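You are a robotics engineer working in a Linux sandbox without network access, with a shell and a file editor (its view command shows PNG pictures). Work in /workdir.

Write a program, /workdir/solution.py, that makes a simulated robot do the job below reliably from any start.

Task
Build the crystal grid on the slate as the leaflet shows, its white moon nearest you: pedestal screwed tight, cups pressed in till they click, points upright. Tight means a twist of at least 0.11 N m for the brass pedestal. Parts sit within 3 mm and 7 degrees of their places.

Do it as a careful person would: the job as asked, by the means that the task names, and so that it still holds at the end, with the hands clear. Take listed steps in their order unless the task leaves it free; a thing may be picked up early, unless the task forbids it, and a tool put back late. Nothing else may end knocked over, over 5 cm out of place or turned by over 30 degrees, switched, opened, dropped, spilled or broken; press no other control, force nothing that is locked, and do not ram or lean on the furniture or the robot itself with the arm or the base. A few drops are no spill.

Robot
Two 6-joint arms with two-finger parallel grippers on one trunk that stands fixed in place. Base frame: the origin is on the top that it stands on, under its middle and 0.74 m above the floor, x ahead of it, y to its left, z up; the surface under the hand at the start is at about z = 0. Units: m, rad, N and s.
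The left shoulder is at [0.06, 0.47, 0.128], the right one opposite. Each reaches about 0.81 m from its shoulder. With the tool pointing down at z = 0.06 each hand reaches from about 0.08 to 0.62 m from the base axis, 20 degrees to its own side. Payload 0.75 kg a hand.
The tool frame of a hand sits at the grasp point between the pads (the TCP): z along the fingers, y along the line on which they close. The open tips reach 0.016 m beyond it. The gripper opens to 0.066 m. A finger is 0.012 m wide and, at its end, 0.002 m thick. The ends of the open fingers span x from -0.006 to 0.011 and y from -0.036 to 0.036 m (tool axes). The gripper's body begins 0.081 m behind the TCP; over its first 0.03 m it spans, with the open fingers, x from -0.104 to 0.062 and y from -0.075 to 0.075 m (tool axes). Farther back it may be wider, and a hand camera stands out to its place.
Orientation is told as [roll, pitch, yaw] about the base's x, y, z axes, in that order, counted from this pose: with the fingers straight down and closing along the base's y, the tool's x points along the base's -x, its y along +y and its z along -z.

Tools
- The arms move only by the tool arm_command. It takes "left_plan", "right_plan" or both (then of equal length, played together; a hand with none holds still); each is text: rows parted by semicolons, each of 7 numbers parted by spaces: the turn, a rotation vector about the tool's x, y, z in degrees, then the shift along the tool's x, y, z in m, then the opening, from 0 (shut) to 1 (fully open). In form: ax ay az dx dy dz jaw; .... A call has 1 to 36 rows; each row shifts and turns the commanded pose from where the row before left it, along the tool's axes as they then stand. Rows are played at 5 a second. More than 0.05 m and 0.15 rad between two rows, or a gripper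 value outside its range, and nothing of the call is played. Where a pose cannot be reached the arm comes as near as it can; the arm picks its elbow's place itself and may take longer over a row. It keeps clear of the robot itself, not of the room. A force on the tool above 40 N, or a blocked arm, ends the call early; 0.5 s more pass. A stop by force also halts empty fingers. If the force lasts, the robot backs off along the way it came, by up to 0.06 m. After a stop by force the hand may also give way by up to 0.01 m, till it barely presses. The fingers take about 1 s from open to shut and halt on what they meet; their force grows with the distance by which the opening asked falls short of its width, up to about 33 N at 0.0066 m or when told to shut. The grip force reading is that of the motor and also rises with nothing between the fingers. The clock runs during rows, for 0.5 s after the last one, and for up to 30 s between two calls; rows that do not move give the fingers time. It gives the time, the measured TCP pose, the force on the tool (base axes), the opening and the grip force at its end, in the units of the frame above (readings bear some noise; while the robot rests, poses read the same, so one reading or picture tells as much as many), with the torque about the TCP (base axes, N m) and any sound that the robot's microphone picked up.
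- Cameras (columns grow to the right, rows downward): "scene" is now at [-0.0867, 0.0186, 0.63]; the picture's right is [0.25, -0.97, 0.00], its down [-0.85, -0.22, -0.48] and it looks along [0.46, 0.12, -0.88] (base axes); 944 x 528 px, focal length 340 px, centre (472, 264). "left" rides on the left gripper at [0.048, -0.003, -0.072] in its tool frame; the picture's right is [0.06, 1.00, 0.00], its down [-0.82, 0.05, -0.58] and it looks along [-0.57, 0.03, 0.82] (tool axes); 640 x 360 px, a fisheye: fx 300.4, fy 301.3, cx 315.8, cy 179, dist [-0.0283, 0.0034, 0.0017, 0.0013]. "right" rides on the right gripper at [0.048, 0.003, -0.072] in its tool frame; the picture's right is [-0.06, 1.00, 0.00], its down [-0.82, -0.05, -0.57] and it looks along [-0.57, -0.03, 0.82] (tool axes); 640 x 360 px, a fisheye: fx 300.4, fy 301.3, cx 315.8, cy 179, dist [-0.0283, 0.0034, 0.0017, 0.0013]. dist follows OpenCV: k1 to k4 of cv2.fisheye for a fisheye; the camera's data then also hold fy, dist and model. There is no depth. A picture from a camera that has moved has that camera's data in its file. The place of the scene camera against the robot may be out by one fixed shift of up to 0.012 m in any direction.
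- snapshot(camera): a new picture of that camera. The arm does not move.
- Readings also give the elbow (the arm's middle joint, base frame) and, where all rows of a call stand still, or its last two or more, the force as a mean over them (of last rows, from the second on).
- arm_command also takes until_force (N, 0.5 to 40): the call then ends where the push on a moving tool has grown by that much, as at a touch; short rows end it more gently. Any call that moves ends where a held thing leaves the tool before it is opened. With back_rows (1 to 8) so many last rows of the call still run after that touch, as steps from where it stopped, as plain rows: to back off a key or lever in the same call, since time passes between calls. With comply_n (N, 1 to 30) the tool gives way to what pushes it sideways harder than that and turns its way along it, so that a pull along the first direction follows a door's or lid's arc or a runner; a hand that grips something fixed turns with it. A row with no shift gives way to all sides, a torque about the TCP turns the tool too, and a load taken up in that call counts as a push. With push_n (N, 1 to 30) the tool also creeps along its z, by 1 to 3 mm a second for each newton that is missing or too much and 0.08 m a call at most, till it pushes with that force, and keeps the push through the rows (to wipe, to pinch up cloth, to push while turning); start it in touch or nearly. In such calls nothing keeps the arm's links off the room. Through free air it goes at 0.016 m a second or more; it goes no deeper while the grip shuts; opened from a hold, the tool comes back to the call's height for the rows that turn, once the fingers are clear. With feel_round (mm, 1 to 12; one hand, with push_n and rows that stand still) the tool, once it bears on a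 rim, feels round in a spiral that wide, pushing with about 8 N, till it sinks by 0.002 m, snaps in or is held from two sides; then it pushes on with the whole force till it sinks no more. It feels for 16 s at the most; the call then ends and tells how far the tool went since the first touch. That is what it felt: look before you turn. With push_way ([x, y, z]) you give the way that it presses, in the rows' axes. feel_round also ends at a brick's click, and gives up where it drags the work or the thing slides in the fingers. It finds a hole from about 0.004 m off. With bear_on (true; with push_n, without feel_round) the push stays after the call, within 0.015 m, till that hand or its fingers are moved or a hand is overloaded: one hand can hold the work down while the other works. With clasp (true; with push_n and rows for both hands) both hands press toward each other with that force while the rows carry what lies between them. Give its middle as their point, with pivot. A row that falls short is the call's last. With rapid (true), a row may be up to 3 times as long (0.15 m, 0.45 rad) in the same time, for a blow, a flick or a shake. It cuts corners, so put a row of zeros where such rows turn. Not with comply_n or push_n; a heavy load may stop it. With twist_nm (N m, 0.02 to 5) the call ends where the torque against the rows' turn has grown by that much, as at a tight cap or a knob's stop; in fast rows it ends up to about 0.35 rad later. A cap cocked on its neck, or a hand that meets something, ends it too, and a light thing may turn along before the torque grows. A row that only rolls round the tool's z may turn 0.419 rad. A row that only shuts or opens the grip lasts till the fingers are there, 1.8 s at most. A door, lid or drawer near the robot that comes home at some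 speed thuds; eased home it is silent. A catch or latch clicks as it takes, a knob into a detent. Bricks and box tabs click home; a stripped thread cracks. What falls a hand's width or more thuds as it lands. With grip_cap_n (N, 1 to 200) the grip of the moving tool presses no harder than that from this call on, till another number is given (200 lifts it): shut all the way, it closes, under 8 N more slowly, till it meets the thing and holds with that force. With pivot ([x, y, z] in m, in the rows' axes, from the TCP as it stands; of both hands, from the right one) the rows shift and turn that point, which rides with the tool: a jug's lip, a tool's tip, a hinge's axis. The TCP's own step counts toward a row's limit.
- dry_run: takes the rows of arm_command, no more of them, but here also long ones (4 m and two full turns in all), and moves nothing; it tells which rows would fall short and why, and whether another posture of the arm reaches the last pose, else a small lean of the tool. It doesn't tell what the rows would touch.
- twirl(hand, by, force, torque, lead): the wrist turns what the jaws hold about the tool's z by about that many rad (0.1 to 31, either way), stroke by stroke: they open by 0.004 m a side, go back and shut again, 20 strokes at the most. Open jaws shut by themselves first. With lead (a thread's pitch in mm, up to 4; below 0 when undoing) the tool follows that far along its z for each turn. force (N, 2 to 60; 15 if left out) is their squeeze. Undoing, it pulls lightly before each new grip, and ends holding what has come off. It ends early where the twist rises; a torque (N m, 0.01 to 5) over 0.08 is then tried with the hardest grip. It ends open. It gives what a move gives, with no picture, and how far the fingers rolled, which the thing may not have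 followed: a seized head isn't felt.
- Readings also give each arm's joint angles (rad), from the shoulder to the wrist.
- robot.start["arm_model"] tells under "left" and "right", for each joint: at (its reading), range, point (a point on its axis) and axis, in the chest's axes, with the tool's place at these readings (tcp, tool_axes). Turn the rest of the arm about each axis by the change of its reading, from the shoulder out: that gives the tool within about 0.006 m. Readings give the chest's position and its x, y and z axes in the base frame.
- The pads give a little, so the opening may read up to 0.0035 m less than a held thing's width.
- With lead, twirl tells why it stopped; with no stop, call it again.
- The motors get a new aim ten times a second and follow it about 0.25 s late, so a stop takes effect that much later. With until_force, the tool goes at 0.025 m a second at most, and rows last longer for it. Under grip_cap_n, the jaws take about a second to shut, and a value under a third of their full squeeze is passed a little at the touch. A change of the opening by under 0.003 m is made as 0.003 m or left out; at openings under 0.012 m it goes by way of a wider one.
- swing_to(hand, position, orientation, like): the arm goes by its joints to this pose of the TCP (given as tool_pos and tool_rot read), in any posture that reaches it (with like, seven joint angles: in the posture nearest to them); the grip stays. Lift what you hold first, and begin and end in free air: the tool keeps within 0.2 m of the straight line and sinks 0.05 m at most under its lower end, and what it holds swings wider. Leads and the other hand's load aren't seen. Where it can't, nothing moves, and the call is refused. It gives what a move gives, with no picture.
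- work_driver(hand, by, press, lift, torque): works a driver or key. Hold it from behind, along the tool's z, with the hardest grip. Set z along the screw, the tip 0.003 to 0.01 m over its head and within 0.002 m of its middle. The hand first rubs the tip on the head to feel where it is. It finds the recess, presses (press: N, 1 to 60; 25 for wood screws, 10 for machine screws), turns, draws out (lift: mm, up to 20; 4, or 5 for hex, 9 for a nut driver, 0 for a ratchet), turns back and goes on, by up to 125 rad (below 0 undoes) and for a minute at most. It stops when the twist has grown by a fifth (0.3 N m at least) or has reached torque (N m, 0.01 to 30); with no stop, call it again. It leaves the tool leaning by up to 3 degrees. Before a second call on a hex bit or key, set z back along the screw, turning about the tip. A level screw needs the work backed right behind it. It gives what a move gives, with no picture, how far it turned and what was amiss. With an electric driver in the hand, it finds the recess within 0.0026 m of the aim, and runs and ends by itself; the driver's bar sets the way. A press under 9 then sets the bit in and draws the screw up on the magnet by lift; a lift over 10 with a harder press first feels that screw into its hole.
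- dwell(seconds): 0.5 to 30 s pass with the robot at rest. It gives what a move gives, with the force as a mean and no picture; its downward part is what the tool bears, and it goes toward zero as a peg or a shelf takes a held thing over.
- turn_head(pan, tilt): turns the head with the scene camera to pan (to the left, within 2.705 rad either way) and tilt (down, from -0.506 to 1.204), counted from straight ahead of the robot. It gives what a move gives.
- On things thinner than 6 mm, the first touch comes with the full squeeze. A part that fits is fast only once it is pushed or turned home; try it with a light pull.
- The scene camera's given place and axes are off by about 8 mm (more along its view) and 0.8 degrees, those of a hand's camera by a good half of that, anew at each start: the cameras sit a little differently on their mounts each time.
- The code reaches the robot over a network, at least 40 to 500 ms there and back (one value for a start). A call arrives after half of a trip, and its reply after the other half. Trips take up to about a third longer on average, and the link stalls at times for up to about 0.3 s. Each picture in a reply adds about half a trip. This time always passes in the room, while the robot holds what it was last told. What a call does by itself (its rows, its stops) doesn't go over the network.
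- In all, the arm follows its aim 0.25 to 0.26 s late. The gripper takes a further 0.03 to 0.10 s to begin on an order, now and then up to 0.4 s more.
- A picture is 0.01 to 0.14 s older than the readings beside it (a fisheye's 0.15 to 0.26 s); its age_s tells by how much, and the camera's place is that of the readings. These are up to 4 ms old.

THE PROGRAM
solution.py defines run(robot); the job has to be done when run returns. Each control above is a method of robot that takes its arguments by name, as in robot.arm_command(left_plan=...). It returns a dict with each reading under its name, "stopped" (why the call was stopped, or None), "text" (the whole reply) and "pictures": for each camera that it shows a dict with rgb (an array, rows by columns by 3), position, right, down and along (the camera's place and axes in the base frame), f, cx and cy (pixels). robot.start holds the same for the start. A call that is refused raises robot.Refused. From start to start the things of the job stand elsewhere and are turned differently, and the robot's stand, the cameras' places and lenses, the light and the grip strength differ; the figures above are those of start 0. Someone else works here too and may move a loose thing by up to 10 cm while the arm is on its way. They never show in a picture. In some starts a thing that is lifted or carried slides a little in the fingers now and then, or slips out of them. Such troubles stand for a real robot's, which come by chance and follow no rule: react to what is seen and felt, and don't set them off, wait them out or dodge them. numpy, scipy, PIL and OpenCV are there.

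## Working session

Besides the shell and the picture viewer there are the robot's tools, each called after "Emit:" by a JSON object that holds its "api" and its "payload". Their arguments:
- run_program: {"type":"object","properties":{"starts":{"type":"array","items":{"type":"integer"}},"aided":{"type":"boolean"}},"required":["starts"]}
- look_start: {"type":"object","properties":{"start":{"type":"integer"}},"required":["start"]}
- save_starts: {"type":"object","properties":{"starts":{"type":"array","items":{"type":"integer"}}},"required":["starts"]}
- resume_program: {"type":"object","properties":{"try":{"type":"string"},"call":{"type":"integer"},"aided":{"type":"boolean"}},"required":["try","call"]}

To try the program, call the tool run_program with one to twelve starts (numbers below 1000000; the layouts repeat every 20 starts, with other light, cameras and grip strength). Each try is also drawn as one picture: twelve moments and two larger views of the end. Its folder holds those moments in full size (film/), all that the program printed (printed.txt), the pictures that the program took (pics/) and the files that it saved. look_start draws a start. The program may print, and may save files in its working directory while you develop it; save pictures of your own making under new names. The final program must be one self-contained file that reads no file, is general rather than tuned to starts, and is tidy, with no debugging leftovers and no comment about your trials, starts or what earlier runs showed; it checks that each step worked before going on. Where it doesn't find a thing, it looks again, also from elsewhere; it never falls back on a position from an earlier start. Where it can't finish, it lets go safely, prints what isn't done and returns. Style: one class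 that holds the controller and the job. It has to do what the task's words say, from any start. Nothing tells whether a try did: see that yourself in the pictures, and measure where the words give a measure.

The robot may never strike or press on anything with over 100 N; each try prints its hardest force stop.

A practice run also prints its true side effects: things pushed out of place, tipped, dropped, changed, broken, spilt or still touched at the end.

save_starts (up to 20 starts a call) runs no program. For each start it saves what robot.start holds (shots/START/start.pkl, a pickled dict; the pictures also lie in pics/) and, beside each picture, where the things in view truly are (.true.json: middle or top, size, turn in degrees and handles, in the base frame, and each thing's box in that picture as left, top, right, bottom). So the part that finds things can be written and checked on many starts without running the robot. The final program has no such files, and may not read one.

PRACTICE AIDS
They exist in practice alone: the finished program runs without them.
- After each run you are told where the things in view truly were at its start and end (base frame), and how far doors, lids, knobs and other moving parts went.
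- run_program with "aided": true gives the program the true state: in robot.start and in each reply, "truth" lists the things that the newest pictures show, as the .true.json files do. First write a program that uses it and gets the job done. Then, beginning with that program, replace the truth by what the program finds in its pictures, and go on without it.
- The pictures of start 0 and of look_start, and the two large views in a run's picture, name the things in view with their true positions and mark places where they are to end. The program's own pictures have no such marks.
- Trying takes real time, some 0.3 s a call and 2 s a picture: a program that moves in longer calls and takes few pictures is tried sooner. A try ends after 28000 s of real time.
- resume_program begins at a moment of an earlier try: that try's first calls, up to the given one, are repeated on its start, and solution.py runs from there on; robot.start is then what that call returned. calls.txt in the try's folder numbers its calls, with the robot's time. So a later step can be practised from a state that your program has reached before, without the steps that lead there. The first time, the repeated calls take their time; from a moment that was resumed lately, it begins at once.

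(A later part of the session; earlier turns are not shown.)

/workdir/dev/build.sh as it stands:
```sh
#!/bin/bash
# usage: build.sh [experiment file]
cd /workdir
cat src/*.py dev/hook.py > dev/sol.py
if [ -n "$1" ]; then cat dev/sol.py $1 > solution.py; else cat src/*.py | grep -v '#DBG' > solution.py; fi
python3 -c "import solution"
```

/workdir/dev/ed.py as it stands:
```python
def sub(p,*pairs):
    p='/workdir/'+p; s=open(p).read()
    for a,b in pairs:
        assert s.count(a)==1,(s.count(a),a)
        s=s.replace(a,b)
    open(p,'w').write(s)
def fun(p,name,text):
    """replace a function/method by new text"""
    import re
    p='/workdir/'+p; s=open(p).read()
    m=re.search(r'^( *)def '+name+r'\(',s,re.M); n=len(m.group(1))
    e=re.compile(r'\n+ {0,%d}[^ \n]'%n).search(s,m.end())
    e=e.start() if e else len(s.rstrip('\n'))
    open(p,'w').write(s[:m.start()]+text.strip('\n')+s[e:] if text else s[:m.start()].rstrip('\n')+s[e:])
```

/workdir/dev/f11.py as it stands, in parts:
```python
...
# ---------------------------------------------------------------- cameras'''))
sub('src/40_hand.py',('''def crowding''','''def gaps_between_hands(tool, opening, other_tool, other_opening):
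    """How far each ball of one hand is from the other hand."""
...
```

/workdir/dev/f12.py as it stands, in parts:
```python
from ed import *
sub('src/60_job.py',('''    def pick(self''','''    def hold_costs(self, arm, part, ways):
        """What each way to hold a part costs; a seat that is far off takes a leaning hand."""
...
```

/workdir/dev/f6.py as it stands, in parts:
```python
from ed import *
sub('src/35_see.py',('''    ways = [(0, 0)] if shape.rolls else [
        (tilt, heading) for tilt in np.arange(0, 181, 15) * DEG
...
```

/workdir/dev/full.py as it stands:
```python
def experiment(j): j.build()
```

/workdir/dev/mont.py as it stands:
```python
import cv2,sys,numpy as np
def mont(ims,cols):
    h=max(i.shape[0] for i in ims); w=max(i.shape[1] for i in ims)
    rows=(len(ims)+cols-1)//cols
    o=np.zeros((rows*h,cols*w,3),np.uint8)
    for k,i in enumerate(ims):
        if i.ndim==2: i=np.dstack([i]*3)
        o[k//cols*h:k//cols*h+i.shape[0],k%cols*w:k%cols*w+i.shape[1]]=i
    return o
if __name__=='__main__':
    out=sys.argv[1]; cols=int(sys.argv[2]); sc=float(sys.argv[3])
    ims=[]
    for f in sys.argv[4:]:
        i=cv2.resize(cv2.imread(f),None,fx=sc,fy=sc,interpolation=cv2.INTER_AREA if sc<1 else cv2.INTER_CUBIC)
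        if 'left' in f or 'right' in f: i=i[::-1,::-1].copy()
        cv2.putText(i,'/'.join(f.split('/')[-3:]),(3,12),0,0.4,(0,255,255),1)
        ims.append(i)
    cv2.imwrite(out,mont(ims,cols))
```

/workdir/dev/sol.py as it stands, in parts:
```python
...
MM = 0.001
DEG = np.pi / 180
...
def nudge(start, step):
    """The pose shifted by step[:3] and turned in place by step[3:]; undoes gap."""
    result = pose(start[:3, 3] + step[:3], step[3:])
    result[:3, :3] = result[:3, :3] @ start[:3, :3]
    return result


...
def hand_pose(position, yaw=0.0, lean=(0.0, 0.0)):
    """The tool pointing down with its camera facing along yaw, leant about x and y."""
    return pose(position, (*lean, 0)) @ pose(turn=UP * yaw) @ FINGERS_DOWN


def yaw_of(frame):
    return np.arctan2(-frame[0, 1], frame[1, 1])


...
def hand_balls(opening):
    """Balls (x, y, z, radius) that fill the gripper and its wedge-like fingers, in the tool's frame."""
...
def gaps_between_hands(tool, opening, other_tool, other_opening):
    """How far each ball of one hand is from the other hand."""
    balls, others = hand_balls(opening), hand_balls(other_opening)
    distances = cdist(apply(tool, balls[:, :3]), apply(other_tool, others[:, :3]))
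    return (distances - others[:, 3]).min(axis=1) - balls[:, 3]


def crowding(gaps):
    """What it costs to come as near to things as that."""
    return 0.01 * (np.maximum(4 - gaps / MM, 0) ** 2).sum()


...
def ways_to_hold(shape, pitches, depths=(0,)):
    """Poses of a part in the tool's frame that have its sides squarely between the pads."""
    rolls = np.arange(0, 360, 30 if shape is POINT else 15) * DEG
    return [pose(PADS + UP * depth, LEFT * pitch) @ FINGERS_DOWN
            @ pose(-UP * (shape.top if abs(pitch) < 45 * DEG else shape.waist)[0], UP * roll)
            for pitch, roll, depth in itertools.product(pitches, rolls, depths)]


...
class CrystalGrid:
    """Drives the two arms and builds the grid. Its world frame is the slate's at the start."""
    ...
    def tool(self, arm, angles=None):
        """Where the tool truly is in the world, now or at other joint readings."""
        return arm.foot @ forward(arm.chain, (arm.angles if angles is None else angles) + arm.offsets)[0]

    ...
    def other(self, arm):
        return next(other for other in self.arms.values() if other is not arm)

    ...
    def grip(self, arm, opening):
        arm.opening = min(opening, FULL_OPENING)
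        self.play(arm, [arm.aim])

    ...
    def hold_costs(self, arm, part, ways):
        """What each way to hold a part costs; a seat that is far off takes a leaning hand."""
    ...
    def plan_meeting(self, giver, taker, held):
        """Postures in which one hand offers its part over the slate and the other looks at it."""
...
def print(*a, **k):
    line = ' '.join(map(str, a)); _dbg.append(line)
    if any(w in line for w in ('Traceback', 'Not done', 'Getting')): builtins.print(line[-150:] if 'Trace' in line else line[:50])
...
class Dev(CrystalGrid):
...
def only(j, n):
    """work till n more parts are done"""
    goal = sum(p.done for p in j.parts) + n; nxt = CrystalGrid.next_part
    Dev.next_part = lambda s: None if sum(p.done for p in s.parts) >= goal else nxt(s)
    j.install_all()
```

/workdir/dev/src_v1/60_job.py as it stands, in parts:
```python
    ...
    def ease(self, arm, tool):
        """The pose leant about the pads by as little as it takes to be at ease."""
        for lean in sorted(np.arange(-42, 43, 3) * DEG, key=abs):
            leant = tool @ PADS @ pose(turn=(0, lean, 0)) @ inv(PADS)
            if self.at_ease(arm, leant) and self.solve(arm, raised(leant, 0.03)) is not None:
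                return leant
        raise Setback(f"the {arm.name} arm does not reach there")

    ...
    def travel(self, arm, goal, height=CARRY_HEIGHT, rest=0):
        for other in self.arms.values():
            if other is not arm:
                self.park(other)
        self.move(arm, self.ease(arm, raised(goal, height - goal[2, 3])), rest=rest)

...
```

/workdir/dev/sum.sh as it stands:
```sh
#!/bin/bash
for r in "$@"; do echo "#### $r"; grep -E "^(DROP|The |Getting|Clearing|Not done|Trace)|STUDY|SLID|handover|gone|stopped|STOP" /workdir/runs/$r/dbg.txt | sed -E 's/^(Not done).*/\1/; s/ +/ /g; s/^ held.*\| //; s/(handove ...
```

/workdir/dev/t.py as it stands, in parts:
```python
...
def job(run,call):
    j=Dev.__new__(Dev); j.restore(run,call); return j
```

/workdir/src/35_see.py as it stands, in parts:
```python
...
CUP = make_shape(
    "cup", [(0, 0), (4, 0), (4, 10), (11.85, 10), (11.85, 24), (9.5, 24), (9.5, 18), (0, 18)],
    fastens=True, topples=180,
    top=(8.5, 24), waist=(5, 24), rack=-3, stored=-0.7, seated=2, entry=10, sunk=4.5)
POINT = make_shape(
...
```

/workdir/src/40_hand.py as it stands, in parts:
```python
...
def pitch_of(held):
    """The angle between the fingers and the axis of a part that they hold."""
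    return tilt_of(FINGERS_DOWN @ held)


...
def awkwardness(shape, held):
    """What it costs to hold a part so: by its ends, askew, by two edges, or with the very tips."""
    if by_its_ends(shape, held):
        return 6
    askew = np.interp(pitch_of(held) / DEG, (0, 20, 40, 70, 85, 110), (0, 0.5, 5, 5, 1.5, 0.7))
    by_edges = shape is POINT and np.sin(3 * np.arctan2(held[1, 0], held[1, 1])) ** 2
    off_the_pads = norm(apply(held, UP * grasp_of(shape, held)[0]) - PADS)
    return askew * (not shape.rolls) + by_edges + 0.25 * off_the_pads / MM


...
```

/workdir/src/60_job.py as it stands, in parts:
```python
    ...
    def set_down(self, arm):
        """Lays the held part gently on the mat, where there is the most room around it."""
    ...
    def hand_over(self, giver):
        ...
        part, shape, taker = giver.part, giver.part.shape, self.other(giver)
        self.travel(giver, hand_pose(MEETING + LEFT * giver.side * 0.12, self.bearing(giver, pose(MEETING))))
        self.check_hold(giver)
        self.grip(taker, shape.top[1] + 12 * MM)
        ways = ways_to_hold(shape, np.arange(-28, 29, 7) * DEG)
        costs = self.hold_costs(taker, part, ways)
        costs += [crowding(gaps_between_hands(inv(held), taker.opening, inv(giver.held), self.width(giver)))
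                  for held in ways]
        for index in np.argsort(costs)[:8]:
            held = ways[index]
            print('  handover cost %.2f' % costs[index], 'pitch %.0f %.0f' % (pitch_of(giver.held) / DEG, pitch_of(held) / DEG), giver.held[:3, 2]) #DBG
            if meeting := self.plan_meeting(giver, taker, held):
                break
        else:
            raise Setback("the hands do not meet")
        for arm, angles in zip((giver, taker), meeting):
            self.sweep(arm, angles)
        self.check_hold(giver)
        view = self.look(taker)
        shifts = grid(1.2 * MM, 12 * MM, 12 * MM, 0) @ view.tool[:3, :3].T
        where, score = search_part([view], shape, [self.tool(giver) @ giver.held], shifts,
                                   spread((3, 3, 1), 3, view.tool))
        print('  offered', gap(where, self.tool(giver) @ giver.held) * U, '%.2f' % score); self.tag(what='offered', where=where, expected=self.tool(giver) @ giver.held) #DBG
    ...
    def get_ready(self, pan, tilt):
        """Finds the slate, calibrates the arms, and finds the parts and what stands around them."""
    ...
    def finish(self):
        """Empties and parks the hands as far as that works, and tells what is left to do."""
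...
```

```bash
cd /workdir; for s in 5 6 13 15 16 17 18 19; do dev/sum.sh 026_start$s | grep -v "slipped out"; done
```

```text
#### 026_start5
DROP brass cup 0.51 200
 STUDY brass cup [ 63.5 120.4 12. ] tilt 1 0.74 0.82
DROP brass cup 0.73 235
 STUDY brass cup [ -6.2 118.6 11.7] tilt 1 0.74 0.76
DROP brass cup 0.46 274
 STUDY brass cup [-89.8 96.8 12.2] tilt 1 0.74 0.80
DROP brass cup 0.37 312
 STUDY brass cup [ -93.5 -145.8 -4.4] tilt 1 0.79 0.69
DROP brass cup 0.49 349
 STUDY brass cup [ -23.5 -158.9 -4.5] tilt 0 0.80 0.74
DROP pink point 0.75 408
 STUDY pink point [ 36. -100.7 9.3] tilt 91 0.69 0.96
 handover cost 0.06 pitch 92 0
DROP pink point 0.27 480
 STUDY pink point [ -9.6 275.7 20.8] tilt 0 0.63 0.86
The crystal grid is built.
#### 026_start6
DROP brass pedestal 0.78 46
 STUDY brass pedestal [26.1 27.7 27. ] tilt 0 0.70 0.79
DROP brass cup 0.52 216
 STUDY brass cup [ 67. 110.4 11.6] tilt 1 0.72 0.80
DROP brass cup 0.48 260
 STUDY brass cup [ -6.6 158.3 -4.6] tilt 91 0.50 0.76
The brass cup: it needs a new grip.
 STUDY brass cup [100.2 310.1 -4. ] tilt 84 0.52 0.67
 handover cost 8.78 pitch 89 7
 handover cost 9.29 pitch 89 7
 handover cost 9.71 pitch 89 14
 handover cost 10.34 pitch 89 14
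 handover cost 10.94 pitch 89 14
 handover cost 11.22 pitch 89 14
 handover cost 11.28 pitch 89 0
 handover cost 11.43 pitch 89 0
The brass cup: the hands do not meet.
 handover cost 8.88 pitch 89 7
 handover cost 9.11 pitch 89 7
 handover cost 10.02 pitch 89 14
 handover cost 10.04 pitch 89 14
 handover cost 10.55 pitch 89 14
 handover cost 11.23 pitch 89 14
 handover cost 11.33 pitch 89 0
 handover cost 11.52 pitch 89 0
The brass cup: the hands do not meet.
 handover cost 9.38 pitch 89 14
 handover cost 9.39 pitch 89 7
 handover cost 9.89 pitch 89 14
 handover cost 10.01 pitch 89 7
 handover cost 11.10 pitch 89 14
 handover cost 11.15 pitch 89 0
 handover cost 11.44 pitch 89 14
 handover cost 11.56 pitch 89 0
The brass cup: the hands do not meet.
The brass cup: it needs a new grip.
 STUDY brass cup [ 99.4 309.9 -5.2] tilt 88 0.64 0.86
 handover cost 12.13 pitch 89 7
 handover cost 12.48 pitch 89 7
 handover cost 13.35 pitch 89 0
 handover cost 13.41 pitch 89 14
 handover cost 13.78 pitch 89 14
 handover cost 13.91 pitch 89 14
 handover cost 14.28 pitch 89 14
 handover cost 14.62 pitch 89 0
The brass cup: the hands do not meet.
 handover cost 11.48 pitch 89 7
 handover cost 11.88 pitch 89 7
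 handover cost 13.36 pitch 89 14
 handover cost 13.64 pitch 89 0
 handover cost 13.68 pitch 89 0
 handover cost 14.00 pitch 89 14
 handover cost 14.26 pitch 89 14
 handover cost 15.23 pitch 89 14
The brass cup: the hands do not meet.
 handover cost 11.39 pitch 89 7
 handover cost 12.96 pitch 89 7
 handover cost 12.99 pitch 89 14
 handover cost 14.37 pitch 89 0
 handover cost 14.56 pitch 89 14
 handover cost 14.65 pitch 89 14
 handover cost 14.71 pitch 89 14
 handover cost 15.41 pitch 89 0
The brass cup: the hands do not meet.
The brass cup: it needs a new grip.
 STUDY brass cup [ 99. 310.5 -5.5] tilt 89 0.65 0.81
 handover cost 6.38 pitch 96 7
DROP pink point 0.53 552
 STUDY pink point [ 5.6 148.8 6. ] tilt 60 0.68 0.89
 handover cost 0.00 pitch 85 0
 handover cost 0.06 pitch 85 0
DROP pink point 0.62 609
 STUDY pink point [ 95.5 -133.6 12.1] tilt 0 0.59 0.79
DROP purple amethyst 0.72 835
 gone green ball
 STUDY green ball [174.5 -59.9 -11.8] tilt 0 0.74 0.48
 STUDY purple amethyst [ 194.3 -323.4 -4.1] tilt 2 0.87 0.83
The crystal grid is built.
#### 026_start13
DROP brass cup 0.34 188
 STUDY brass cup [ 45.2 151.4 -4.5] tilt 0 0.76 0.86
DROP brass cup 0.51 231
 STUDY brass cup [-13.8 135.1 11.5] tilt 1 0.72 0.88
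DROP brass cup 0.38 268
 STUDY brass cup [-95.1 152.5 -4.2] tilt 0 0.75 0.88
DROP white point 0.66 418
 STUDY white point [ 112.2 -133. -6.3] tilt 91 0.69 0.88
 handover cost 0.09 pitch 89 0
The crystal grid is built.
#### 026_start15
DROP brass cup 0.74 194
 STUDY brass cup [79.4 79.8 12.3] tilt 0 0.73 0.77
DROP brass cup 0.34 237
 STUDY brass cup [-33.7 183. 9.6] tilt 1 0.68 0.88
DROP brass cup 0.37 278
 STUDY brass cup [-97.5 126.6 -3.7] tilt 179 0.64 0.86
 handover cost 0.15 pitch 178 0
DROP brass cup 0.63 335
 STUDY brass cup [-92. -89.1 11.7] tilt 0 0.79 0.31
DROP pink point 0.44 419
 STUDY pink point [ 107.6 -183.4 -5.3] tilt 89 0.71 0.78
 handover cost 0.02 pitch 114 0
The crystal grid is built.
#### 026_start16
DROP brass pedestal 0.78 49
 STUDY brass pedestal [-39.2 59. 14.8] tilt 86 0.58 0.55
 handover cost 0.00 pitch 90 0
DROP brass cup 0.15 229
 STUDY brass cup [-100.7 -195.1 -0.1] tilt 0 0.77 0.72
DROP brass cup 0.60 269
 STUDY brass cup [ -13.5 -134.6 11.8] tilt 0 0.80 0.63
DROP white point 0.57 401
 STUDY white point [ 62.6 162.3 11.8] tilt 0 0.67 0.88
DROP pink point 0.65 434
 STUDY pink point [ -4.7 130.3 28.1] tilt 0 0.63 0.72
DROP white point 0.67 468
 STUDY white point [-43.8 80.3 28. ] tilt 0 0.66 0.70
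DROP red ball 0.67 597
 STUDY red ball [-35.5 -4.2 17.1] tilt 1 0.71 0.53
The crystal grid is built.
#### 026_start17
DROP brass cup 0.39 193
 STUDY brass cup [ 48.2 146.5 -4.5] tilt 1 0.75 0.85
The brass cup: it has moved.
 gone brass cup
 STUDY brass cup [106.3 225.4 -6.2] tilt 91 0.51 0.63
 handover cost 16.52 pitch 86 0
 handover cost 16.58 pitch 86 0
 handover cost 17.32 pitch 86 7
 handover cost 17.36 pitch 86 7
 handover cost 20.45 pitch 86 14
 handover cost 20.77 pitch 86 14
 handover cost 21.79 pitch 86 7
 handover cost 21.99 pitch 86 7
The brass cup: the hands do not meet.
 handover cost 18.50 pitch 86 0
 handover cost 18.53 pitch 86 0
 handover cost 19.91 pitch 86 7
 handover cost 20.51 pitch 86 7
 handover cost 23.51 pitch 86 14
 handover cost 23.86 pitch 86 14
 handover cost 24.34 pitch 86 7
 handover cost 24.48 pitch 86 7
The brass cup: the hands do not meet.
 handover cost 19.61 pitch 86 0
 handover cost 20.48 pitch 86 0
 handover cost 20.76 pitch 86 7
 handover cost 20.99 pitch 86 7
 handover cost 24.41 pitch 86 14
 handover cost 24.98 pitch 86 7
 handover cost 25.03 pitch 86 14
 handover cost 26.20 pitch 86 7
The brass cup: the hands do not meet.
The brass cup: it needs a new grip.
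 STUDY brass cup [101. 308.8 -5.1] tilt 89 0.50 0.80
 handover cost 25.03 pitch 81 28
The brass cup: the fingers missed it.
 handover cost 27.28 pitch 80 21
The brass cup: the fingers missed it.
[ -0.6 0. -0.8 0. -25.9 -0. ] 0.44 w 22.0 SLID
 handover cost 87.28 pitch 54 28
The brass cup: the fingers missed it.
The brass cup: it needs a new grip.
 STUDY brass cup [103.9 308. -5.3] tilt 88 0.49 0.83
 handover cost 2.33 pitch 106 7
DROP brass cup 0.16 391
 STUDY brass cup [ -99.8 -196. -0.2] tilt 1 0.74 0.80
DROP brass cup 0.16 427
 STUDY brass cup [ -40.7 -195.6 -0.4] tilt 0 0.74 0.78
DROP pink point 0.20 557
 STUDY pink point [-13.7 291.6 1.7] tilt 74 0.68 0.99
 handover cost 0.09 pitch 85 0
DROP pink point 0.42 613
 STUDY pink point [ 93. -173.9 12.2] tilt 0 0.54 0.70
DROP orange ball 0.55 704
 STUDY orange ball [-16.8 162.2 -0.8] tilt 1 0.86 0.98
DROP blue ball 0.19 737
 STUDY blue ball [ 196.8 -417.4 -10.3] tilt 2 0.86 0.76
The crystal grid is built.
#### 026_start18
DROP brass pedestal 0.36 48
 STUDY brass pedestal [ 95.4 154.1 11.2] tilt 0 0.74 0.85
DROP brass cup 0.47 210
 STUDY brass cup [ 60.5 138.5 -4.8] tilt 61 0.68 0.87
DROP brass cup 0.54 247
 STUDY brass cup [-21.7 150.3 -4. ] tilt 0 0.78 0.86
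DROP brass cup 0.59 288
 STUDY brass cup [-111.1 124.6 -5.2] tilt 89 0.65 0.86
 handover cost 5.12 pitch 89 0
DROP brass cup 0.23 348
 STUDY brass cup [ -96. -153.7 -2.7] tilt 78 0.54 0.65
 handover cost 2.84 pitch 91 0
DROP white point 0.46 502
 STUDY white point [ -16. -227.2 -6.6] tilt 89 0.81 0.45
The white point: it needs a new grip.
 STUDY white point [ 99.8 -310.5 -6.7] tilt 91 0.68 0.94
 handover cost 0.20 pitch 90 7
DROP purple amethyst 0.64 780
 STUDY purple amethyst [ 59.4 -73.4 22.7] tilt 2 0.76 0.77
 gone red ball
 STUDY red ball [-93.1 53.2 27. ] tilt 1 0.78 0.27
The crystal grid is built.
#### 026_start19
DROP brass cup 0.20 200
 STUDY brass cup [ 29.5 180.5 8.8] tilt 1 0.67 0.95
 [219] arm_command ['stopped in row 1 (left hand): the held thing left the tool; the commanded pose is now the
 STUDY brass cup [ 30.7 180.1 8.7] tilt 2 0.69 0.92
DROP brass cup 0.24 263
 STUDY brass cup [-40.1 195.8 -0.2] tilt 2 0.68 0.95
 [347] arm_command ['stopped in row 6 (right hand): the held thing left the tool; the commanded pose is now th
 STUDY brass cup [ -15.7 -154.6 -4.6] tilt 89 0.59 0.67
 handover cost 6.57 pitch 90 21
The brass cup: the fingers missed it.
 handover cost 6.72 pitch 90 21
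The brass cup: the fingers missed it.
 handover cost 7.92 pitch 91 14
DROP pink point 0.75 468
 STUDY pink point [ 24.9 -67.9 9.6] tilt 89 0.70 0.92
 handover cost 0.17 pitch 95 0
DROP white point 0.24 529
 STUDY white point [ 84.1 290.4 -5.1] tilt 91 0.72 0.93
 handover cost 0.09 pitch 96 0
DROP white point 0.11 606
 STUDY white point [ -32.9 -297.3 -4.2] tilt 90 0.75 0.83
The white point: it needs a new grip.
 STUDY white point [ 104.1 -308.2 -6.3] tilt 90 0.69 0.72
 handover cost 0.25 pitch 90 7
DROP yellow ball 0.79 792
 STUDY yellow ball [ 23.3 -28.8 16. ] tilt 1 0.69 0.29
DROP teal ball 0.39 851
 STUDY teal ball [ 23.4 -232.1 0.3] tilt 1 0.85 0.92
The crystal grid is built.
```

```bash
cd /workdir/dev; cat > f23.py <<'E'
from t import *
sol.print=lambda *a,**k:None
j=job('026_start6',255)
for gname in ('left',):
  giver=j.arms[gname]; taker=j.other(giver)
  for part in (j.parts[2],j.parts[7],j.parts[0]):
    shape=part.shape; giver.part=part
    for pitch in (-135,-120,-105,-90,-75,-60,60,75,90,105,120,135):
        giver.held=ways_to_hold(shape,[pitch*DEG])[0]
        ways=ways_to_hold(shape,np.arange(-28,29,7)*DEG); costs=j.hold_costs(taker,part,ways)
        G=[gaps_between_hands(inv(h),shape.top[1]+12*MM,inv(giver.held),shape.waist[1]-2*MM) for h in ways]
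        costs+=[crowding(g) for g in G]; o=np.argsort(costs)[:4]
        print(shape.name,pitch,giver.held[:3,2],[(round(costs[i],1),round(G[i].min()/MM,1),round(ways[i][0,2],1),j.plan_meeting(giver,taker,ways[i]) is not None) for i in o], hand_balls(shape.top[1]+12*MM)[G[o[0]].argmin()]/MM)
E
python3 f23.py | sed 's/np.float64//g'
```

```text
cup -135 [0.7 0.  0.7] [((0.4), (3.4), (-0.2), True), ((0.4), (3.4), (-0.2), True), ((0.8), (3.1), (-0.4), True), ((0.8), (3.1), (-0.4), True)] [-3.7 19.2 15.   1.2]
cup -120 [0.9 0.  0.5] [((0.8), (0.6), (-0.2), True), ((0.8), (0.6), (-0.2), True), ((1.5), (-0.2), (-0.4), True), ((1.5), (-0.2), (-0.4), True)] [  9.1 -22.    3.    4. ]
cup -105 [1.  0.  0.3] [((2.5), (-2.7), (-0.2), True), ((2.5), (-2.7), (-0.2), True), ((3.6), (-1.3), (-0.1), True), ((3.6), (-1.3), (-0.1), True)] [  9.9 -22.9  -1.    4.9]
cup -90 [ 1.  0. -0.] [((7.6), (-4.7), (-0.1), True), ((7.6), (-4.7), (-0.1), False), ((8.4), (-7.0), (-0.2), False), ((8.4), (-7.0), (-0.2), False)] [ 10.7 -23.8  -5.    5.8]
cup -75 [ 1.   0.  -0.3] [((14.3), (-2.7), (-0.4), True), ((14.9), (-3.1), (-0.2), True), ((15.2), (-2.5), (-0.5), True), ((18.4), (-3.9), (-0.1), False)] [ -6.1 -22.    3.    4. ]
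cup -60 [ 0.9  0.  -0.5] [((19.8), (-3.7), (-0.5), True), ((20.6), (-4.3), (-0.4), False), ((30.5), (-7.6), (-0.5), True), ((30.5), (-7.6), (-0.5), True)] [ -6.9 -22.9  -1.    4.9]
cup 60 [-0.9  0.  -0.5] [((39.5), (-3.7), (0.5), True), ((39.6), (-4.3), (0.4), True), ((50.7), (-7.6), (0.5), True), ((50.7), (-7.6), (0.5), True)] [  9.9 -22.9  -1.    4.9]
cup 75 [-1.   0.  -0.3] [((15.2), (-2.5), (-0.5), True), ((21.6), (-6.1), (-0.4), True), ((24.4), (-6.7), (-0.5), True), ((24.4), (-6.7), (-0.5), True)] [ -5.7 -21.5   5.    3.5]
cup 90 [-1.  0. -0.] [((7.6), (-4.7), (-0.1), True), ((7.6), (-4.7), (-0.1), False), ((8.4), (-7.0), (-0.2), False), ((8.4), (-7.0), (-0.2), False)] [ 10.7 -23.8  -5.    5.8]
cup 105 [-1.   0.   0.3] [((2.5), (-2.7), (-0.2), True), ((2.5), (-2.7), (-0.2), True), ((3.6), (-1.3), (-0.1), True), ((3.6), (-1.3), (-0.1), True)] [  9.9 -22.9  -1.    4.9]
cup 120 [-0.9  0.   0.5] [((0.8), (0.6), (-0.2), True), ((0.8), (0.6), (-0.2), True), ((1.5), (-0.2), (-0.4), True), ((1.5), (-0.2), (-0.4), True)] [  9.1 -22.    3.    4. ]
cup 135 [-0.7  0.   0.7] [((0.4), (3.4), (-0.2), True), ((0.4), (3.4), (-0.2), True), ((0.8), (3.1), (-0.4), True), ((0.8), (3.1), (-0.4), True)] [-3.7 19.2 15.   1.2]
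point -135 [0.7 0.  0.7] [((0.0), (7.0), (0.0), True), ((0.0), (8.3), (0.0), True), ((0.0), (8.3), (0.0), True), ((0.0), (8.3), (0.0), True)] [  1.5 -17.2  15.    1.2]
point -120 [0.9 0.  0.5] [((0.0), (6.6), (0.0), True), ((0.0), (6.1), (0.0), True), ((0.0), (6.1), (0.0), True), ((0.0), (6.1), (0.0), True)] [ -3.7 -17.2  15.    1.2]
point -105 [1.  0.  0.3] [((0.0), (4.8), (0.0), True), ((0.0), (4.8), (0.0), True), ((0.0), (2.9), (0.0), True), ((0.0), (2.9), (0.0), True)] [ -3.7 -17.2  15.    1.2]
point -90 [ 1.  0. -0.] [((0.1), (2.2), (0.0), True), ((0.1), (2.2), (0.0), True), ((0.2), (2.4), (0.1), True), ((0.2), (2.4), (-0.1), True)] [ 6.7 17.2 15.   1.2]
point -75 [ 1.   0.  -0.3] [((1.8), (-0.9), (0.0), False), ((1.8), (-0.9), (0.0), True), ((1.9), (-1.2), (-0.1), True), ((1.9), (-1.2), (0.1), True)] [ -3.7 -17.2  15.    1.2]
point -60 [ 0.9  0.  -0.5] [((13.5), (-4.6), (-0.2), False), ((13.7), (-5.2), (0.4), True), ((13.7), (-5.2), (-0.4), True), ((14.3), (-4.6), (0.2), True)] [ -3.7 -17.2  15.    1.2]
point 60 [-0.9  0.  -0.5] [((15.2), (-5.4), (0.5), True), ((21.4), (-10.1), (0.4), True), ((39.1), (-11.6), (-0.5), True), ((43.6), (-19.1), (0.5), False)] [  6.7 -17.2  15.    1.2]
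point 75 [-1.   0.  -0.3] [((2.0), (-1.1), (0.2), True), ((2.4), (-0.8), (0.4), True), ((2.4), (-0.8), (-0.4), True), ((2.9), (-3.0), (0.1), True)] [  6.7 -17.2  15.    1.2]
point 90 [-1.  0. -0.] [((0.1), (2.2), (0.0), True), ((0.2), (2.4), (-0.1), True), ((0.2), (2.4), (0.1), True), ((0.3), (2.2), (-0.1), True)] [  6.7 -17.2  15.    1.2]
point 105 [-1.   0.   0.3] [((0.0), (4.8), (0.0), True), ((0.0), (4.8), (0.0), True), ((0.0), (2.9), (0.0), True), ((0.0), (2.9), (0.0), True)] [  6.7 -17.2  15.    1.2]
point 120 [-0.9  0.   0.5] [((0.0), (6.6), (0.0), True), ((0.0), (6.1), (0.0), True), ((0.0), (6.1), (0.0), True), ((0.0), (6.1), (0.0), True)] [  6.7 -17.2  15.    1.2]
point 135 [-0.7  0.   0.7] [((0.0), (7.0), (0.0), True), ((0.0), (8.3), (0.0), True), ((0.0), (8.3), (0.0), True), ((0.0), (8.3), (0.0), True)] [  1.5 -17.2  15.    1.2]
pedestal -135 [0.7 0.  0.7] [((0.0), (21.2), (0.0), True), ((0.0), (24.5), (0.0), True), ((0.1), (21.2), (0.0), True), ((0.1), (21.2), (0.0), True)] [  1.5 -24.2  15.    1.2]
pedestal -120 [0.9 0.  0.5] [((0.0), (21.3), (0.0), True), ((0.0), (23.1), (0.0), True), ((0.1), (25.5), (0.0), True), ((0.1), (21.3), (0.0), True)] [-1.1 24.2 15.   1.2]
pedestal -105 [1.  0.  0.3] [((0.0), (17.8), (0.0), True), ((0.0), (17.9), (0.0), True), ((0.0), (16.9), (0.0), True), ((0.1), (20.4), (0.0), True)] [  6.7 -24.2  15.    1.2]
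pedestal -90 [ 1.  0. -0.] [((0.0), (15.7), (0.0), True), ((0.0), (10.5), (0.0), True), ((0.0), (10.4), (0.0), True), ((0.1), (10.5), (0.0), True)] [ -3.7 -24.2  15.    1.2]
pedestal -75 [ 1.   0.  -0.3] [((0.0), (4.1), (0.0), True), ((0.0), (3.6), (0.0), True), ((0.0), (6.0), (0.0), True), ((0.1), (4.1), (0.0), False)] [ -6.6 -36.5 -40.   13.5]
pedestal -60 [ 0.9  0.  -0.5] [((0.1), (3.4), (0.0), False), ((0.3), (1.8), (0.1), True), ((0.4), (3.2), (0.2), True), ((0.5), (3.2), (-0.1), False)] [ -3.7 -24.2  15.    1.2]
pedestal 60 [-0.9  0.  -0.5] [((2.5), (2.1), (0.5), True), ((2.7), (2.4), (-0.5), True), ((4.2), (-1.8), (0.5), True), ((4.4), (-1.8), (0.5), True)] [ 52. -10. -82.  22.]
pedestal 75 [-1.   0.  -0.3] [((0.4), (4.5), (-0.2), True), ((0.4), (2.0), (-0.2), False), ((0.5), (6.3), (0.2), True), ((0.5), (6.3), (0.2), True)] [-70. -60. -96.  20.]
pedestal 90 [-1.  0. -0.] [((0.0), (15.7), (0.0), True), ((0.0), (10.7), (0.0), True), ((0.0), (11.5), (0.0), True), ((0.1), (11.5), (0.0), True)] [  6.7 -24.2  15.    1.2]
pedestal 105 [-1.   0.   0.3] [((0.0), (20.4), (0.0), True), ((0.0), (16.9), (0.0), True), ((0.1), (17.9), (0.0), True), ((0.1), (17.0), (0.0), True)] [ -3.7 -24.2  15.    1.2]
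pedestal 120 [-0.9  0.   0.5] [((0.0), (21.7), (0.0), True), ((0.0), (21.7), (0.0), True), ((0.0), (23.1), (0.0), True), ((0.1), (21.7), (0.0), True)] [ 6.7 24.2 15.   1.2]
pedestal 135 [-0.7  0.   0.7] [((0.0), (28.9), (0.0), True), ((0.0), (28.9), (0.0), True), ((0.0), (26.4), (0.0), True), ((0.1), (21.2), (0.0), True)] [ -3.7 -24.2  15.    1.2]
```

```bash
cd /workdir/dev; cat > e.py <<'E'
from ed import *
sub('src/35_see.py',('waist=(5, 24)','waist=(2.5, 24)'))
sub('src/40_hand.py',('''    askew = np.interp(pitch_of(held) / DEG, (0, 20, 40, 70, 85, 110), (0, 0.5, 5, 5, 1.5, 0.7))
''','''    # From this pitch on, the other hand has room to take the part by its top.
    roomy = 114 if shape is CUP else 85
    askew = np.interp(pitch_of(held) / DEG, (0, 20, 40, roomy - 15, roomy, roomy + 25),
                      (0, 0.5, 5, 5, 1.5, 0.7))
'''))
sub('src/60_job.py',
('''        for index in np.argsort(costs)[:8]:
            held = ways[index]
''','''        for index in np.argsort(costs)[:16]:
            held = ways[index]
'''),
('''            if meeting := self.plan_meeting(giver, taker, held):
                break
        else:
''','''            if costs[index] < 6 and (meeting := self.plan_meeting(giver, taker, held)):
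                break
        else:
            self.set_down(giver)
'''),
("            print('  handover cost","            if costs[index] < 6 or index == costs.argmin(): print('  handover cost"))
E
python3 e.py; cat > x4.py <<'E'
KIND = 'cup'
_lu = CrystalGrid.line_up
_rng = np.random.default_rng(5)
def line_up(s, arm):
    p = arm.part
    if p.shape.name == KIND and not getattr(p, 'dropped', False):
        p.dropped = True
        rng = np.random.default_rng(int(abs(s.readings[arm.name + '_tool_pos'][0]) * 1e4) + len(s.log))
        f = rng.uniform(0.1, 0.95); pos = s.tool(arm)[:3, 3] * (1 - f) + p.seat[:3, 3] * f; pos[2] = 0.06; a = rng.uniform(0, 6.3)
        if norm(pos[:2]) < 0.13: pos[2] = 0.08
        g = s.ease(arm, nudge(hand_pose(pos, yaw_of(s.tool(arm))), np.r_[0, 0, 0, 0.5 * np.cos(a), 0.5 * np.sin(a), 0]))
        s.travel(arm, g); print('DROP', p.name, pos / MM, len(s.log))
        s.grip(arm, 0.04); s.grip(arm, 0)
    return _lu(s, arm)
Dev.line_up = line_up
def experiment(j):
    j.get_ready(0, 1.1); only(j, 7); j.finish()
E
./build.sh dev/x4.py
```

```text
(no output)
```

Emit:
{"api": "run_program", "payload": {"starts": [0,1,2,3], "aided": true}}

```text
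start 0: the program ran to its end; ended at 1097 s after 613 calls; force stops 0; side effects: none; picture: runs/027_start0/film.png
truly, at the start (base frame, m): amethyst ball middle [0.323, -0.23, 0.036], turned 90.0 degrees; red stone ball middle [0.176, -0.265, 0.03], turned 90.0 degrees; milky quartz point middle [0.118, 0.34, 0.039], turned 98.0 degrees; orange stone ball middle [0.176, 0.265, 0.03], turned 90.0 degrees; pink calcite point middle [0.183, 0.34, 0.039], turned 115.0 degrees; yellow stone ball middle [0.108, -0.265, 0.03], turned 90.0 degrees; milky quartz point middle [0.248, 0.34, 0.039], turned 132.0 degrees; green stone ball middle [0.108, 0.265, 0.03], turned 90.0 degrees; pink calcite point middle [0.118, -0.34, 0.039], turned 149.0 degrees; teal stone ball middle [0.244, -0.265, 0.03], turned 90.0 degrees; milky quartz point middle [0.183, -0.34, 0.039], turned 166.0 degrees; blue stone ball middle [0.244, 0.265, 0.03], turned 90.0 degrees; pink calcite point middle [0.248, -0.34, 0.039], turned -177.0 degrees; brass pedestal middle [0.323, 0.23, 0.037], turned 90.0 degrees; brass cup middle [0.118, 0.195, 0.025], turned 90.0 degrees; brass cup middle [0.178, 0.195, 0.025], turned 90.0 degrees
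truly, at the end (base frame, m): amethyst ball middle [0.323, -0.23, 0.036], turned 90.0 degrees; red stone ball middle [0.176, -0.265, 0.03], turned 90.0 degrees; milky quartz point middle [0.118, 0.34, 0.039], turned 98.0 degrees; orange stone ball middle [0.176, 0.265, 0.03], turned 90.0 degrees; pink calcite point middle [0.183, 0.34, 0.039], turned 115.0 degrees; yellow stone ball middle [0.108, -0.265, 0.03], turned 90.0 degrees; milky quartz point middle [0.248, 0.34, 0.039], turned 132.0 degrees; green stone ball middle [0.108, 0.265, 0.03], turned 90.0 degrees; pink calcite point middle [0.118, -0.34, 0.039], turned 149.0 degrees; teal stone ball middle [0.244, -0.265, 0.03], turned 90.0 degrees; milky quartz point middle [0.183, -0.34, 0.039], turned 166.0 degrees; blue stone ball middle [0.244, 0.265, 0.03], turned 90.0 degrees; pink calcite point middle [0.248, -0.34, 0.039], turned -177.0 degrees; brass pedestal middle [0.218, -0.001, 0.053], turned 64.0 degrees; brass cup middle [0.125, 0.053, 0.028], turned 163.0 degrees; brass cup middle [0.218, 0.107, 0.028], turned 121.0 degrees
Not done: pink point, white point, pink point, whi

start 1: the program ran to its end; ended at 961 s after 587 calls; force stops 0; side effects: none; picture: runs/027_start1/film.png
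truly, at the start (base frame, m): amethyst ball middle [0.323, -0.23, 0.036], turned 90.0 degrees; red stone ball middle [0.176, -0.265, 0.03], turned 90.0 degrees; milky quartz point middle [0.118, 0.34, 0.039], turned 98.0 degrees; orange stone ball middle [0.176, 0.265, 0.03], turned 90.0 degrees; pink calcite point middle [0.183, 0.34, 0.039], turned 115.0 degrees; yellow stone ball middle [0.108, -0.265, 0.03], turned 90.0 degrees; milky quartz point middle [0.248, 0.34, 0.039], turned 132.0 degrees; green stone ball middle [0.108, 0.265, 0.03], turned 90.0 degrees; pink calcite point middle [0.118, -0.34, 0.039], turned 149.0 degrees; teal stone ball middle [0.244, -0.265, 0.03], turned 90.0 degrees; milky quartz point middle [0.183, -0.34, 0.039], turned 166.0 degrees; blue stone ball middle [0.244, 0.265, 0.03], turned 90.0 degrees; pink calcite point middle [0.248, -0.34, 0.039], turned -177.0 degrees; brass pedestal middle [0.323, 0.23, 0.037], turned 90.0 degrees; brass cup middle [0.118, 0.195, 0.025], turned 90.0 degrees; brass cup middle [0.178, 0.195, 0.025], turned 90.0 degrees
truly, at the end (base frame, m): amethyst ball middle [0.323, -0.23, 0.036], turned 90.0 degrees; red stone ball middle [0.176, -0.265, 0.03], turned 90.0 degrees; milky quartz point middle [0.118, 0.34, 0.039], turned 98.0 degrees; orange stone ball middle [0.176, 0.265, 0.03], turned 90.0 degrees; pink calcite point middle [0.183, 0.34, 0.039], turned 115.0 degrees; yellow stone ball middle [0.108, -0.265, 0.03], turned 90.0 degrees; milky quartz point middle [0.248, 0.34, 0.039], turned 132.0 degrees; green stone ball middle [0.108, 0.265, 0.03], turned 90.0 degrees; pink calcite point middle [0.118, -0.34, 0.039], turned 149.0 degrees; teal stone ball middle [0.244, -0.265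, 0.03], turned 90.0 degrees; milky quartz point middle [0.183, -0.34, 0.039], turned 166.0 degrees; blue stone ball middle [0.244, 0.265, 0.03], turned 90.0 degrees; pink calcite point middle [0.248, -0.34, 0.039], turned -177.0 degrees; brass pedestal middle [0.218, -0.001, 0.053], turned 60.0 degrees; brass cup middle [0.125, 0.053, 0.028], turned -170.0 degrees; brass cup middle [0.218, 0.107, 0.028], turned 94.0 degrees
Not done: pink point, white point, pink point, whi

start 2: the program ran to its end; ended at 1047 s after 617 calls; force stops 0; side effects: none; picture: runs/027_start2/film.png
truly, at the start (base frame, m): amethyst ball middle [0.323, -0.23, 0.036], turned 90.0 degrees; red stone ball middle [0.176, -0.265, 0.03], turned 90.0 degrees; milky quartz point middle [0.118, 0.34, 0.039], turned 98.0 degrees; orange stone ball middle [0.176, 0.265, 0.03], turned 90.0 degrees; pink calcite point middle [0.183, 0.34, 0.039], turned 115.0 degrees; yellow stone ball middle [0.108, -0.265, 0.03], turned 90.0 degrees; milky quartz point middle [0.248, 0.34, 0.039], turned 132.0 degrees; green stone ball middle [0.108, 0.265, 0.03], turned 90.0 degrees; pink calcite point middle [0.118, -0.34, 0.039], turned 149.0 degrees; teal stone ball middle [0.244, -0.265, 0.03], turned 90.0 degrees; milky quartz point middle [0.183, -0.34, 0.039], turned 166.0 degrees; blue stone ball middle [0.244, 0.265, 0.03], turned 90.0 degrees; pink calcite point middle [0.248, -0.34, 0.039], turned -177.0 degrees; brass pedestal middle [0.323, 0.23, 0.037], turned 90.0 degrees; brass cup middle [0.118, 0.195, 0.025], turned 90.0 degrees; brass cup middle [0.178, 0.195, 0.025], turned 90.0 degrees
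truly, at the end (base frame, m): amethyst ball middle [0.323, -0.23, 0.036], turned 90.0 degrees; red stone ball middle [0.176, -0.265, 0.03], turned 90.0 degrees; milky quartz point middle [0.118, 0.34, 0.039], turned 98.0 degrees; orange stone ball middle [0.176, 0.265, 0.03], turned 90.0 degrees; pink calcite point middle [0.183, 0.34, 0.039], turned 115.0 degrees; yellow stone ball middle [0.108, -0.265, 0.03], turned 90.0 degrees; milky quartz point middle [0.248, 0.34, 0.039], turned 132.0 degrees; green stone ball middle [0.108, 0.265, 0.03], turned 90.0 degrees; pink calcite point middle [0.118, -0.34, 0.039], turned 149.0 degrees; teal stone ball middle [0.244, -0.265, 0.03], turned 90.0 degrees; milky quartz point middle [0.183, -0.34, 0.039], turned 166.0 degrees; blue stone ball middle [0.244, 0.265, 0.03], turned 90.0 degrees; pink calcite point middle [0.248, -0.34, 0.039], turned -177.0 degrees; brass pedestal middle [0.218, 0.0, 0.053], turned 60.0 degrees; brass cup middle [0.125, 0.054, 0.028], turned 137.0 degrees; brass cup middle [0.218, 0.108, 0.028], turned 133.0 degrees
Not done: pink point, white point, pink point, whi

start 3: the program ran to its end; ended at 912 s after 561 calls; force stops 0; side effects: none; picture: runs/027_start3/film.png
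truly, at the start (base frame, m): amethyst ball middle [0.323, -0.23, 0.036], turned 90.0 degrees; red stone ball middle [0.176, -0.265, 0.03], turned 90.0 degrees; milky quartz point middle [0.118, 0.34, 0.039], turned 98.0 degrees; orange stone ball middle [0.176, 0.265, 0.03], turned 90.0 degrees; pink calcite point middle [0.183, 0.34, 0.039], turned 115.0 degrees; yellow stone ball middle [0.108, -0.265, 0.03], turned 90.0 degrees; milky quartz point middle [0.248, 0.34, 0.039], turned 132.0 degrees; green stone ball middle [0.108, 0.265, 0.03], turned 90.0 degrees; pink calcite point middle [0.118, -0.34, 0.039], turned 149.0 degrees; teal stone ball middle [0.244, -0.265, 0.03], turned 90.0 degrees; milky quartz point middle [0.183, -0.34, 0.039], turned 166.0 degrees; blue stone ball middle [0.244, 0.265, 0.03], turned 90.0 degrees; pink calcite point middle [0.248, -0.34, 0.039], turned -177.0 degrees; brass pedestal middle [0.323, 0.23, 0.037], turned 90.0 degrees; brass cup middle [0.118, 0.195, 0.025], turned 90.0 degrees; brass cup middle [0.178, 0.195, 0.025], turned 90.0 degrees
truly, at the end (base frame, m): amethyst ball middle [0.323, -0.23, 0.036], turned 90.0 degrees; red stone ball middle [0.176, -0.265, 0.03], turned 90.0 degrees; milky quartz point middle [0.118, 0.34, 0.039], turned 98.0 degrees; orange stone ball middle [0.176, 0.265, 0.03], turned 90.0 degrees; pink calcite point middle [0.183, 0.34, 0.039], turned 115.0 degrees; yellow stone ball middle [0.108, -0.265, 0.03], turned 90.0 degrees; milky quartz point middle [0.248, 0.34, 0.039], turned 132.0 degrees; green stone ball middle [0.108, 0.265, 0.03], turned 90.0 degrees; pink calcite point middle [0.118, -0.34, 0.039], turned 149.0 degrees; teal stone ball middle [0.244, -0.265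, 0.03], turned 90.0 degrees; milky quartz point middle [0.183, -0.34, 0.039], turned 166.0 degrees; blue stone ball middle [0.244, 0.265, 0.03], turned 90.0 degrees; pink calcite point middle [0.248, -0.34, 0.039], turned -177.0 degrees; brass pedestal middle [0.218, 0.0, 0.053], turned 60.0 degrees; brass cup middle [0.125, 0.054, 0.028], turned 153.0 degrees; brass cup middle [0.218, 0.108, 0.028], turned 13.0 degrees
Not done: pink point, white point, pink point, whi
```

```bash
cd /workdir; for s in 0 1 2 3; do dev/sum.sh 027_start$s | grep -v "slipped out\|DROP"; done
```

```text
#### 027_start0
 STUDY brass cup [ 49. 181.7 -5.6] tilt 91 0.51 0.61
The brass cup: it needs a new grip.
 STUDY brass cup [111.5 304.5 -2.9] tilt 87 0.52 0.61
 handover cost 0.77 pitch 125 7
 STUDY brass cup [-103.3 -152. -3.1] tilt 75 0.51 0.69
[ 3.5 0.2 -1.1 -0. 10. 0.1] 0.43 w 21.8 SLID
 handover cost 19.18 pitch 82 21
The brass cup: the hands do not meet.
 STUDY brass cup [ 103. -308.1 -4.8] tilt 87 0.52 0.80
 handover cost 0.85 pitch 107 0
 STUDY brass cup [-37.4 156.1 -4.8] tilt 90 0.50 0.89
 handover cost 0.77 pitch 116 14
 STUDY brass cup [ -14.6 -153.4 -5.9] tilt 50 0.60 0.62
 STUDY brass cup [ 62.4 -110. 11.4] tilt 89 0.62 0.52
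 handover cost 0.60 pitch 115 7
 STUDY brass cup [-88.5 132.1 -4.9] tilt 179 0.65 0.88
 handover cost 0.03 pitch 178 0
Not done
#### 027_start1
 STUDY brass cup [76.2 91.2 11.2] tilt 84 0.53 0.69
 handover cost 0.82 pitch 115 7
 STUDY brass cup [ -72.7 -134.6 -5.8] tilt 89 0.58 0.60
The brass cup: it needs a new grip.
 STUDY brass cup [ 100.4 -309.5 -5.2] tilt 91 0.56 0.77
 handover cost 0.28 pitch 113 0
 STUDY brass cup [ -4.5 122.5 11.8] tilt 76 0.49 0.82
 handover cost 1.13 pitch 119 14
 STUDY brass cup [ -11.7 -186.3 8.6] tilt 92 0.57 0.56
 handover cost 1.03 pitch 111 14
 STUDY brass cup [-72.8 200. 8.2] tilt 88 0.46 0.74
 handover cost 0.46 pitch 113 0
 STUDY brass cup [ 16.6 -154.9 -4.9] tilt 85 0.62 0.84
 handover cost 0.39 pitch 116 7
Not done
#### 027_start2
 STUDY brass cup [ 76.5 145. -5.4] tilt 90 0.49 0.79
 handover cost 1.37 pitch 106 7
 STUDY brass cup [ -98.9 -151.8 -5.4] tilt 50 0.71 0.83
 STUDY brass cup [ -17.4 -153.7 -4.8] tilt 88 0.62 0.60
The brass cup: the fingers missed it.
 STUDY brass cup [ -4.7 -166.4 -4.2] tilt 87 0.54 0.71
The brass cup: it needs a new grip.
 STUDY brass cup [ 102.8 -309.7 -5. ] tilt 84 0.55 0.78
 handover cost 0.90 pitch 111 14
 STUDY brass cup [ 10.9 160.2 -4.1] tilt 92 0.49 0.80
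The brass cup: it needs a new grip.
 STUDY brass cup [ 98.5 309.5 -4.6] tilt 85 0.53 0.61
 handover cost 1.02 pitch 117 14
 STUDY brass cup [ 54.5 -166.5 -5. ] tilt 93 0.51 0.50
 handover cost 0.65 pitch 112 7
 STUDY brass cup [-98. 141.8 -5. ] tilt 91 0.51 0.80
 handover cost 0.28 pitch 113 0
Not done
#### 027_start3
 STUDY brass cup [ 55.1 186.1 -6.2] tilt 50 0.58 0.91
 STUDY brass cup [ -8.8 151.4 -6. ] tilt 50 0.72 0.83
 [260] arm_command ['stopped in row 4 (left hand): the held thing left the tool; the commanded pose is now the
 STUDY brass cup [ -3.4 164.1 -5.6] tilt 50 0.58 0.62
 STUDY brass cup [-102.2 128.4 -4.4] tilt 91 0.49 0.81
 handover cost 0.27 pitch 114 0
 STUDY brass cup [-125.2 -120.2 -6.9] tilt 88 0.52 0.75
 handover cost 0.42 pitch 113 0
 STUDY brass cup [ -52.7 -162.7 -4. ] tilt 89 0.57 0.74
The brass cup: it needs a new grip.
 STUDY brass cup [ 98.9 -309.6 -4.7] tilt 88 0.60 0.90
 handover cost 0.80 pitch 114 14
 STUDY brass cup [ 31.2 -152.5 -5.6] tilt 50 0.71 0.76
Not done
```

```bash
cd /workdir; dev/build.sh dev/full.py; du -sh runs; df -h . | tail -1
```

```text
4.9G	runs
/dev/vda        252G  6.7G   75G   9% /
```

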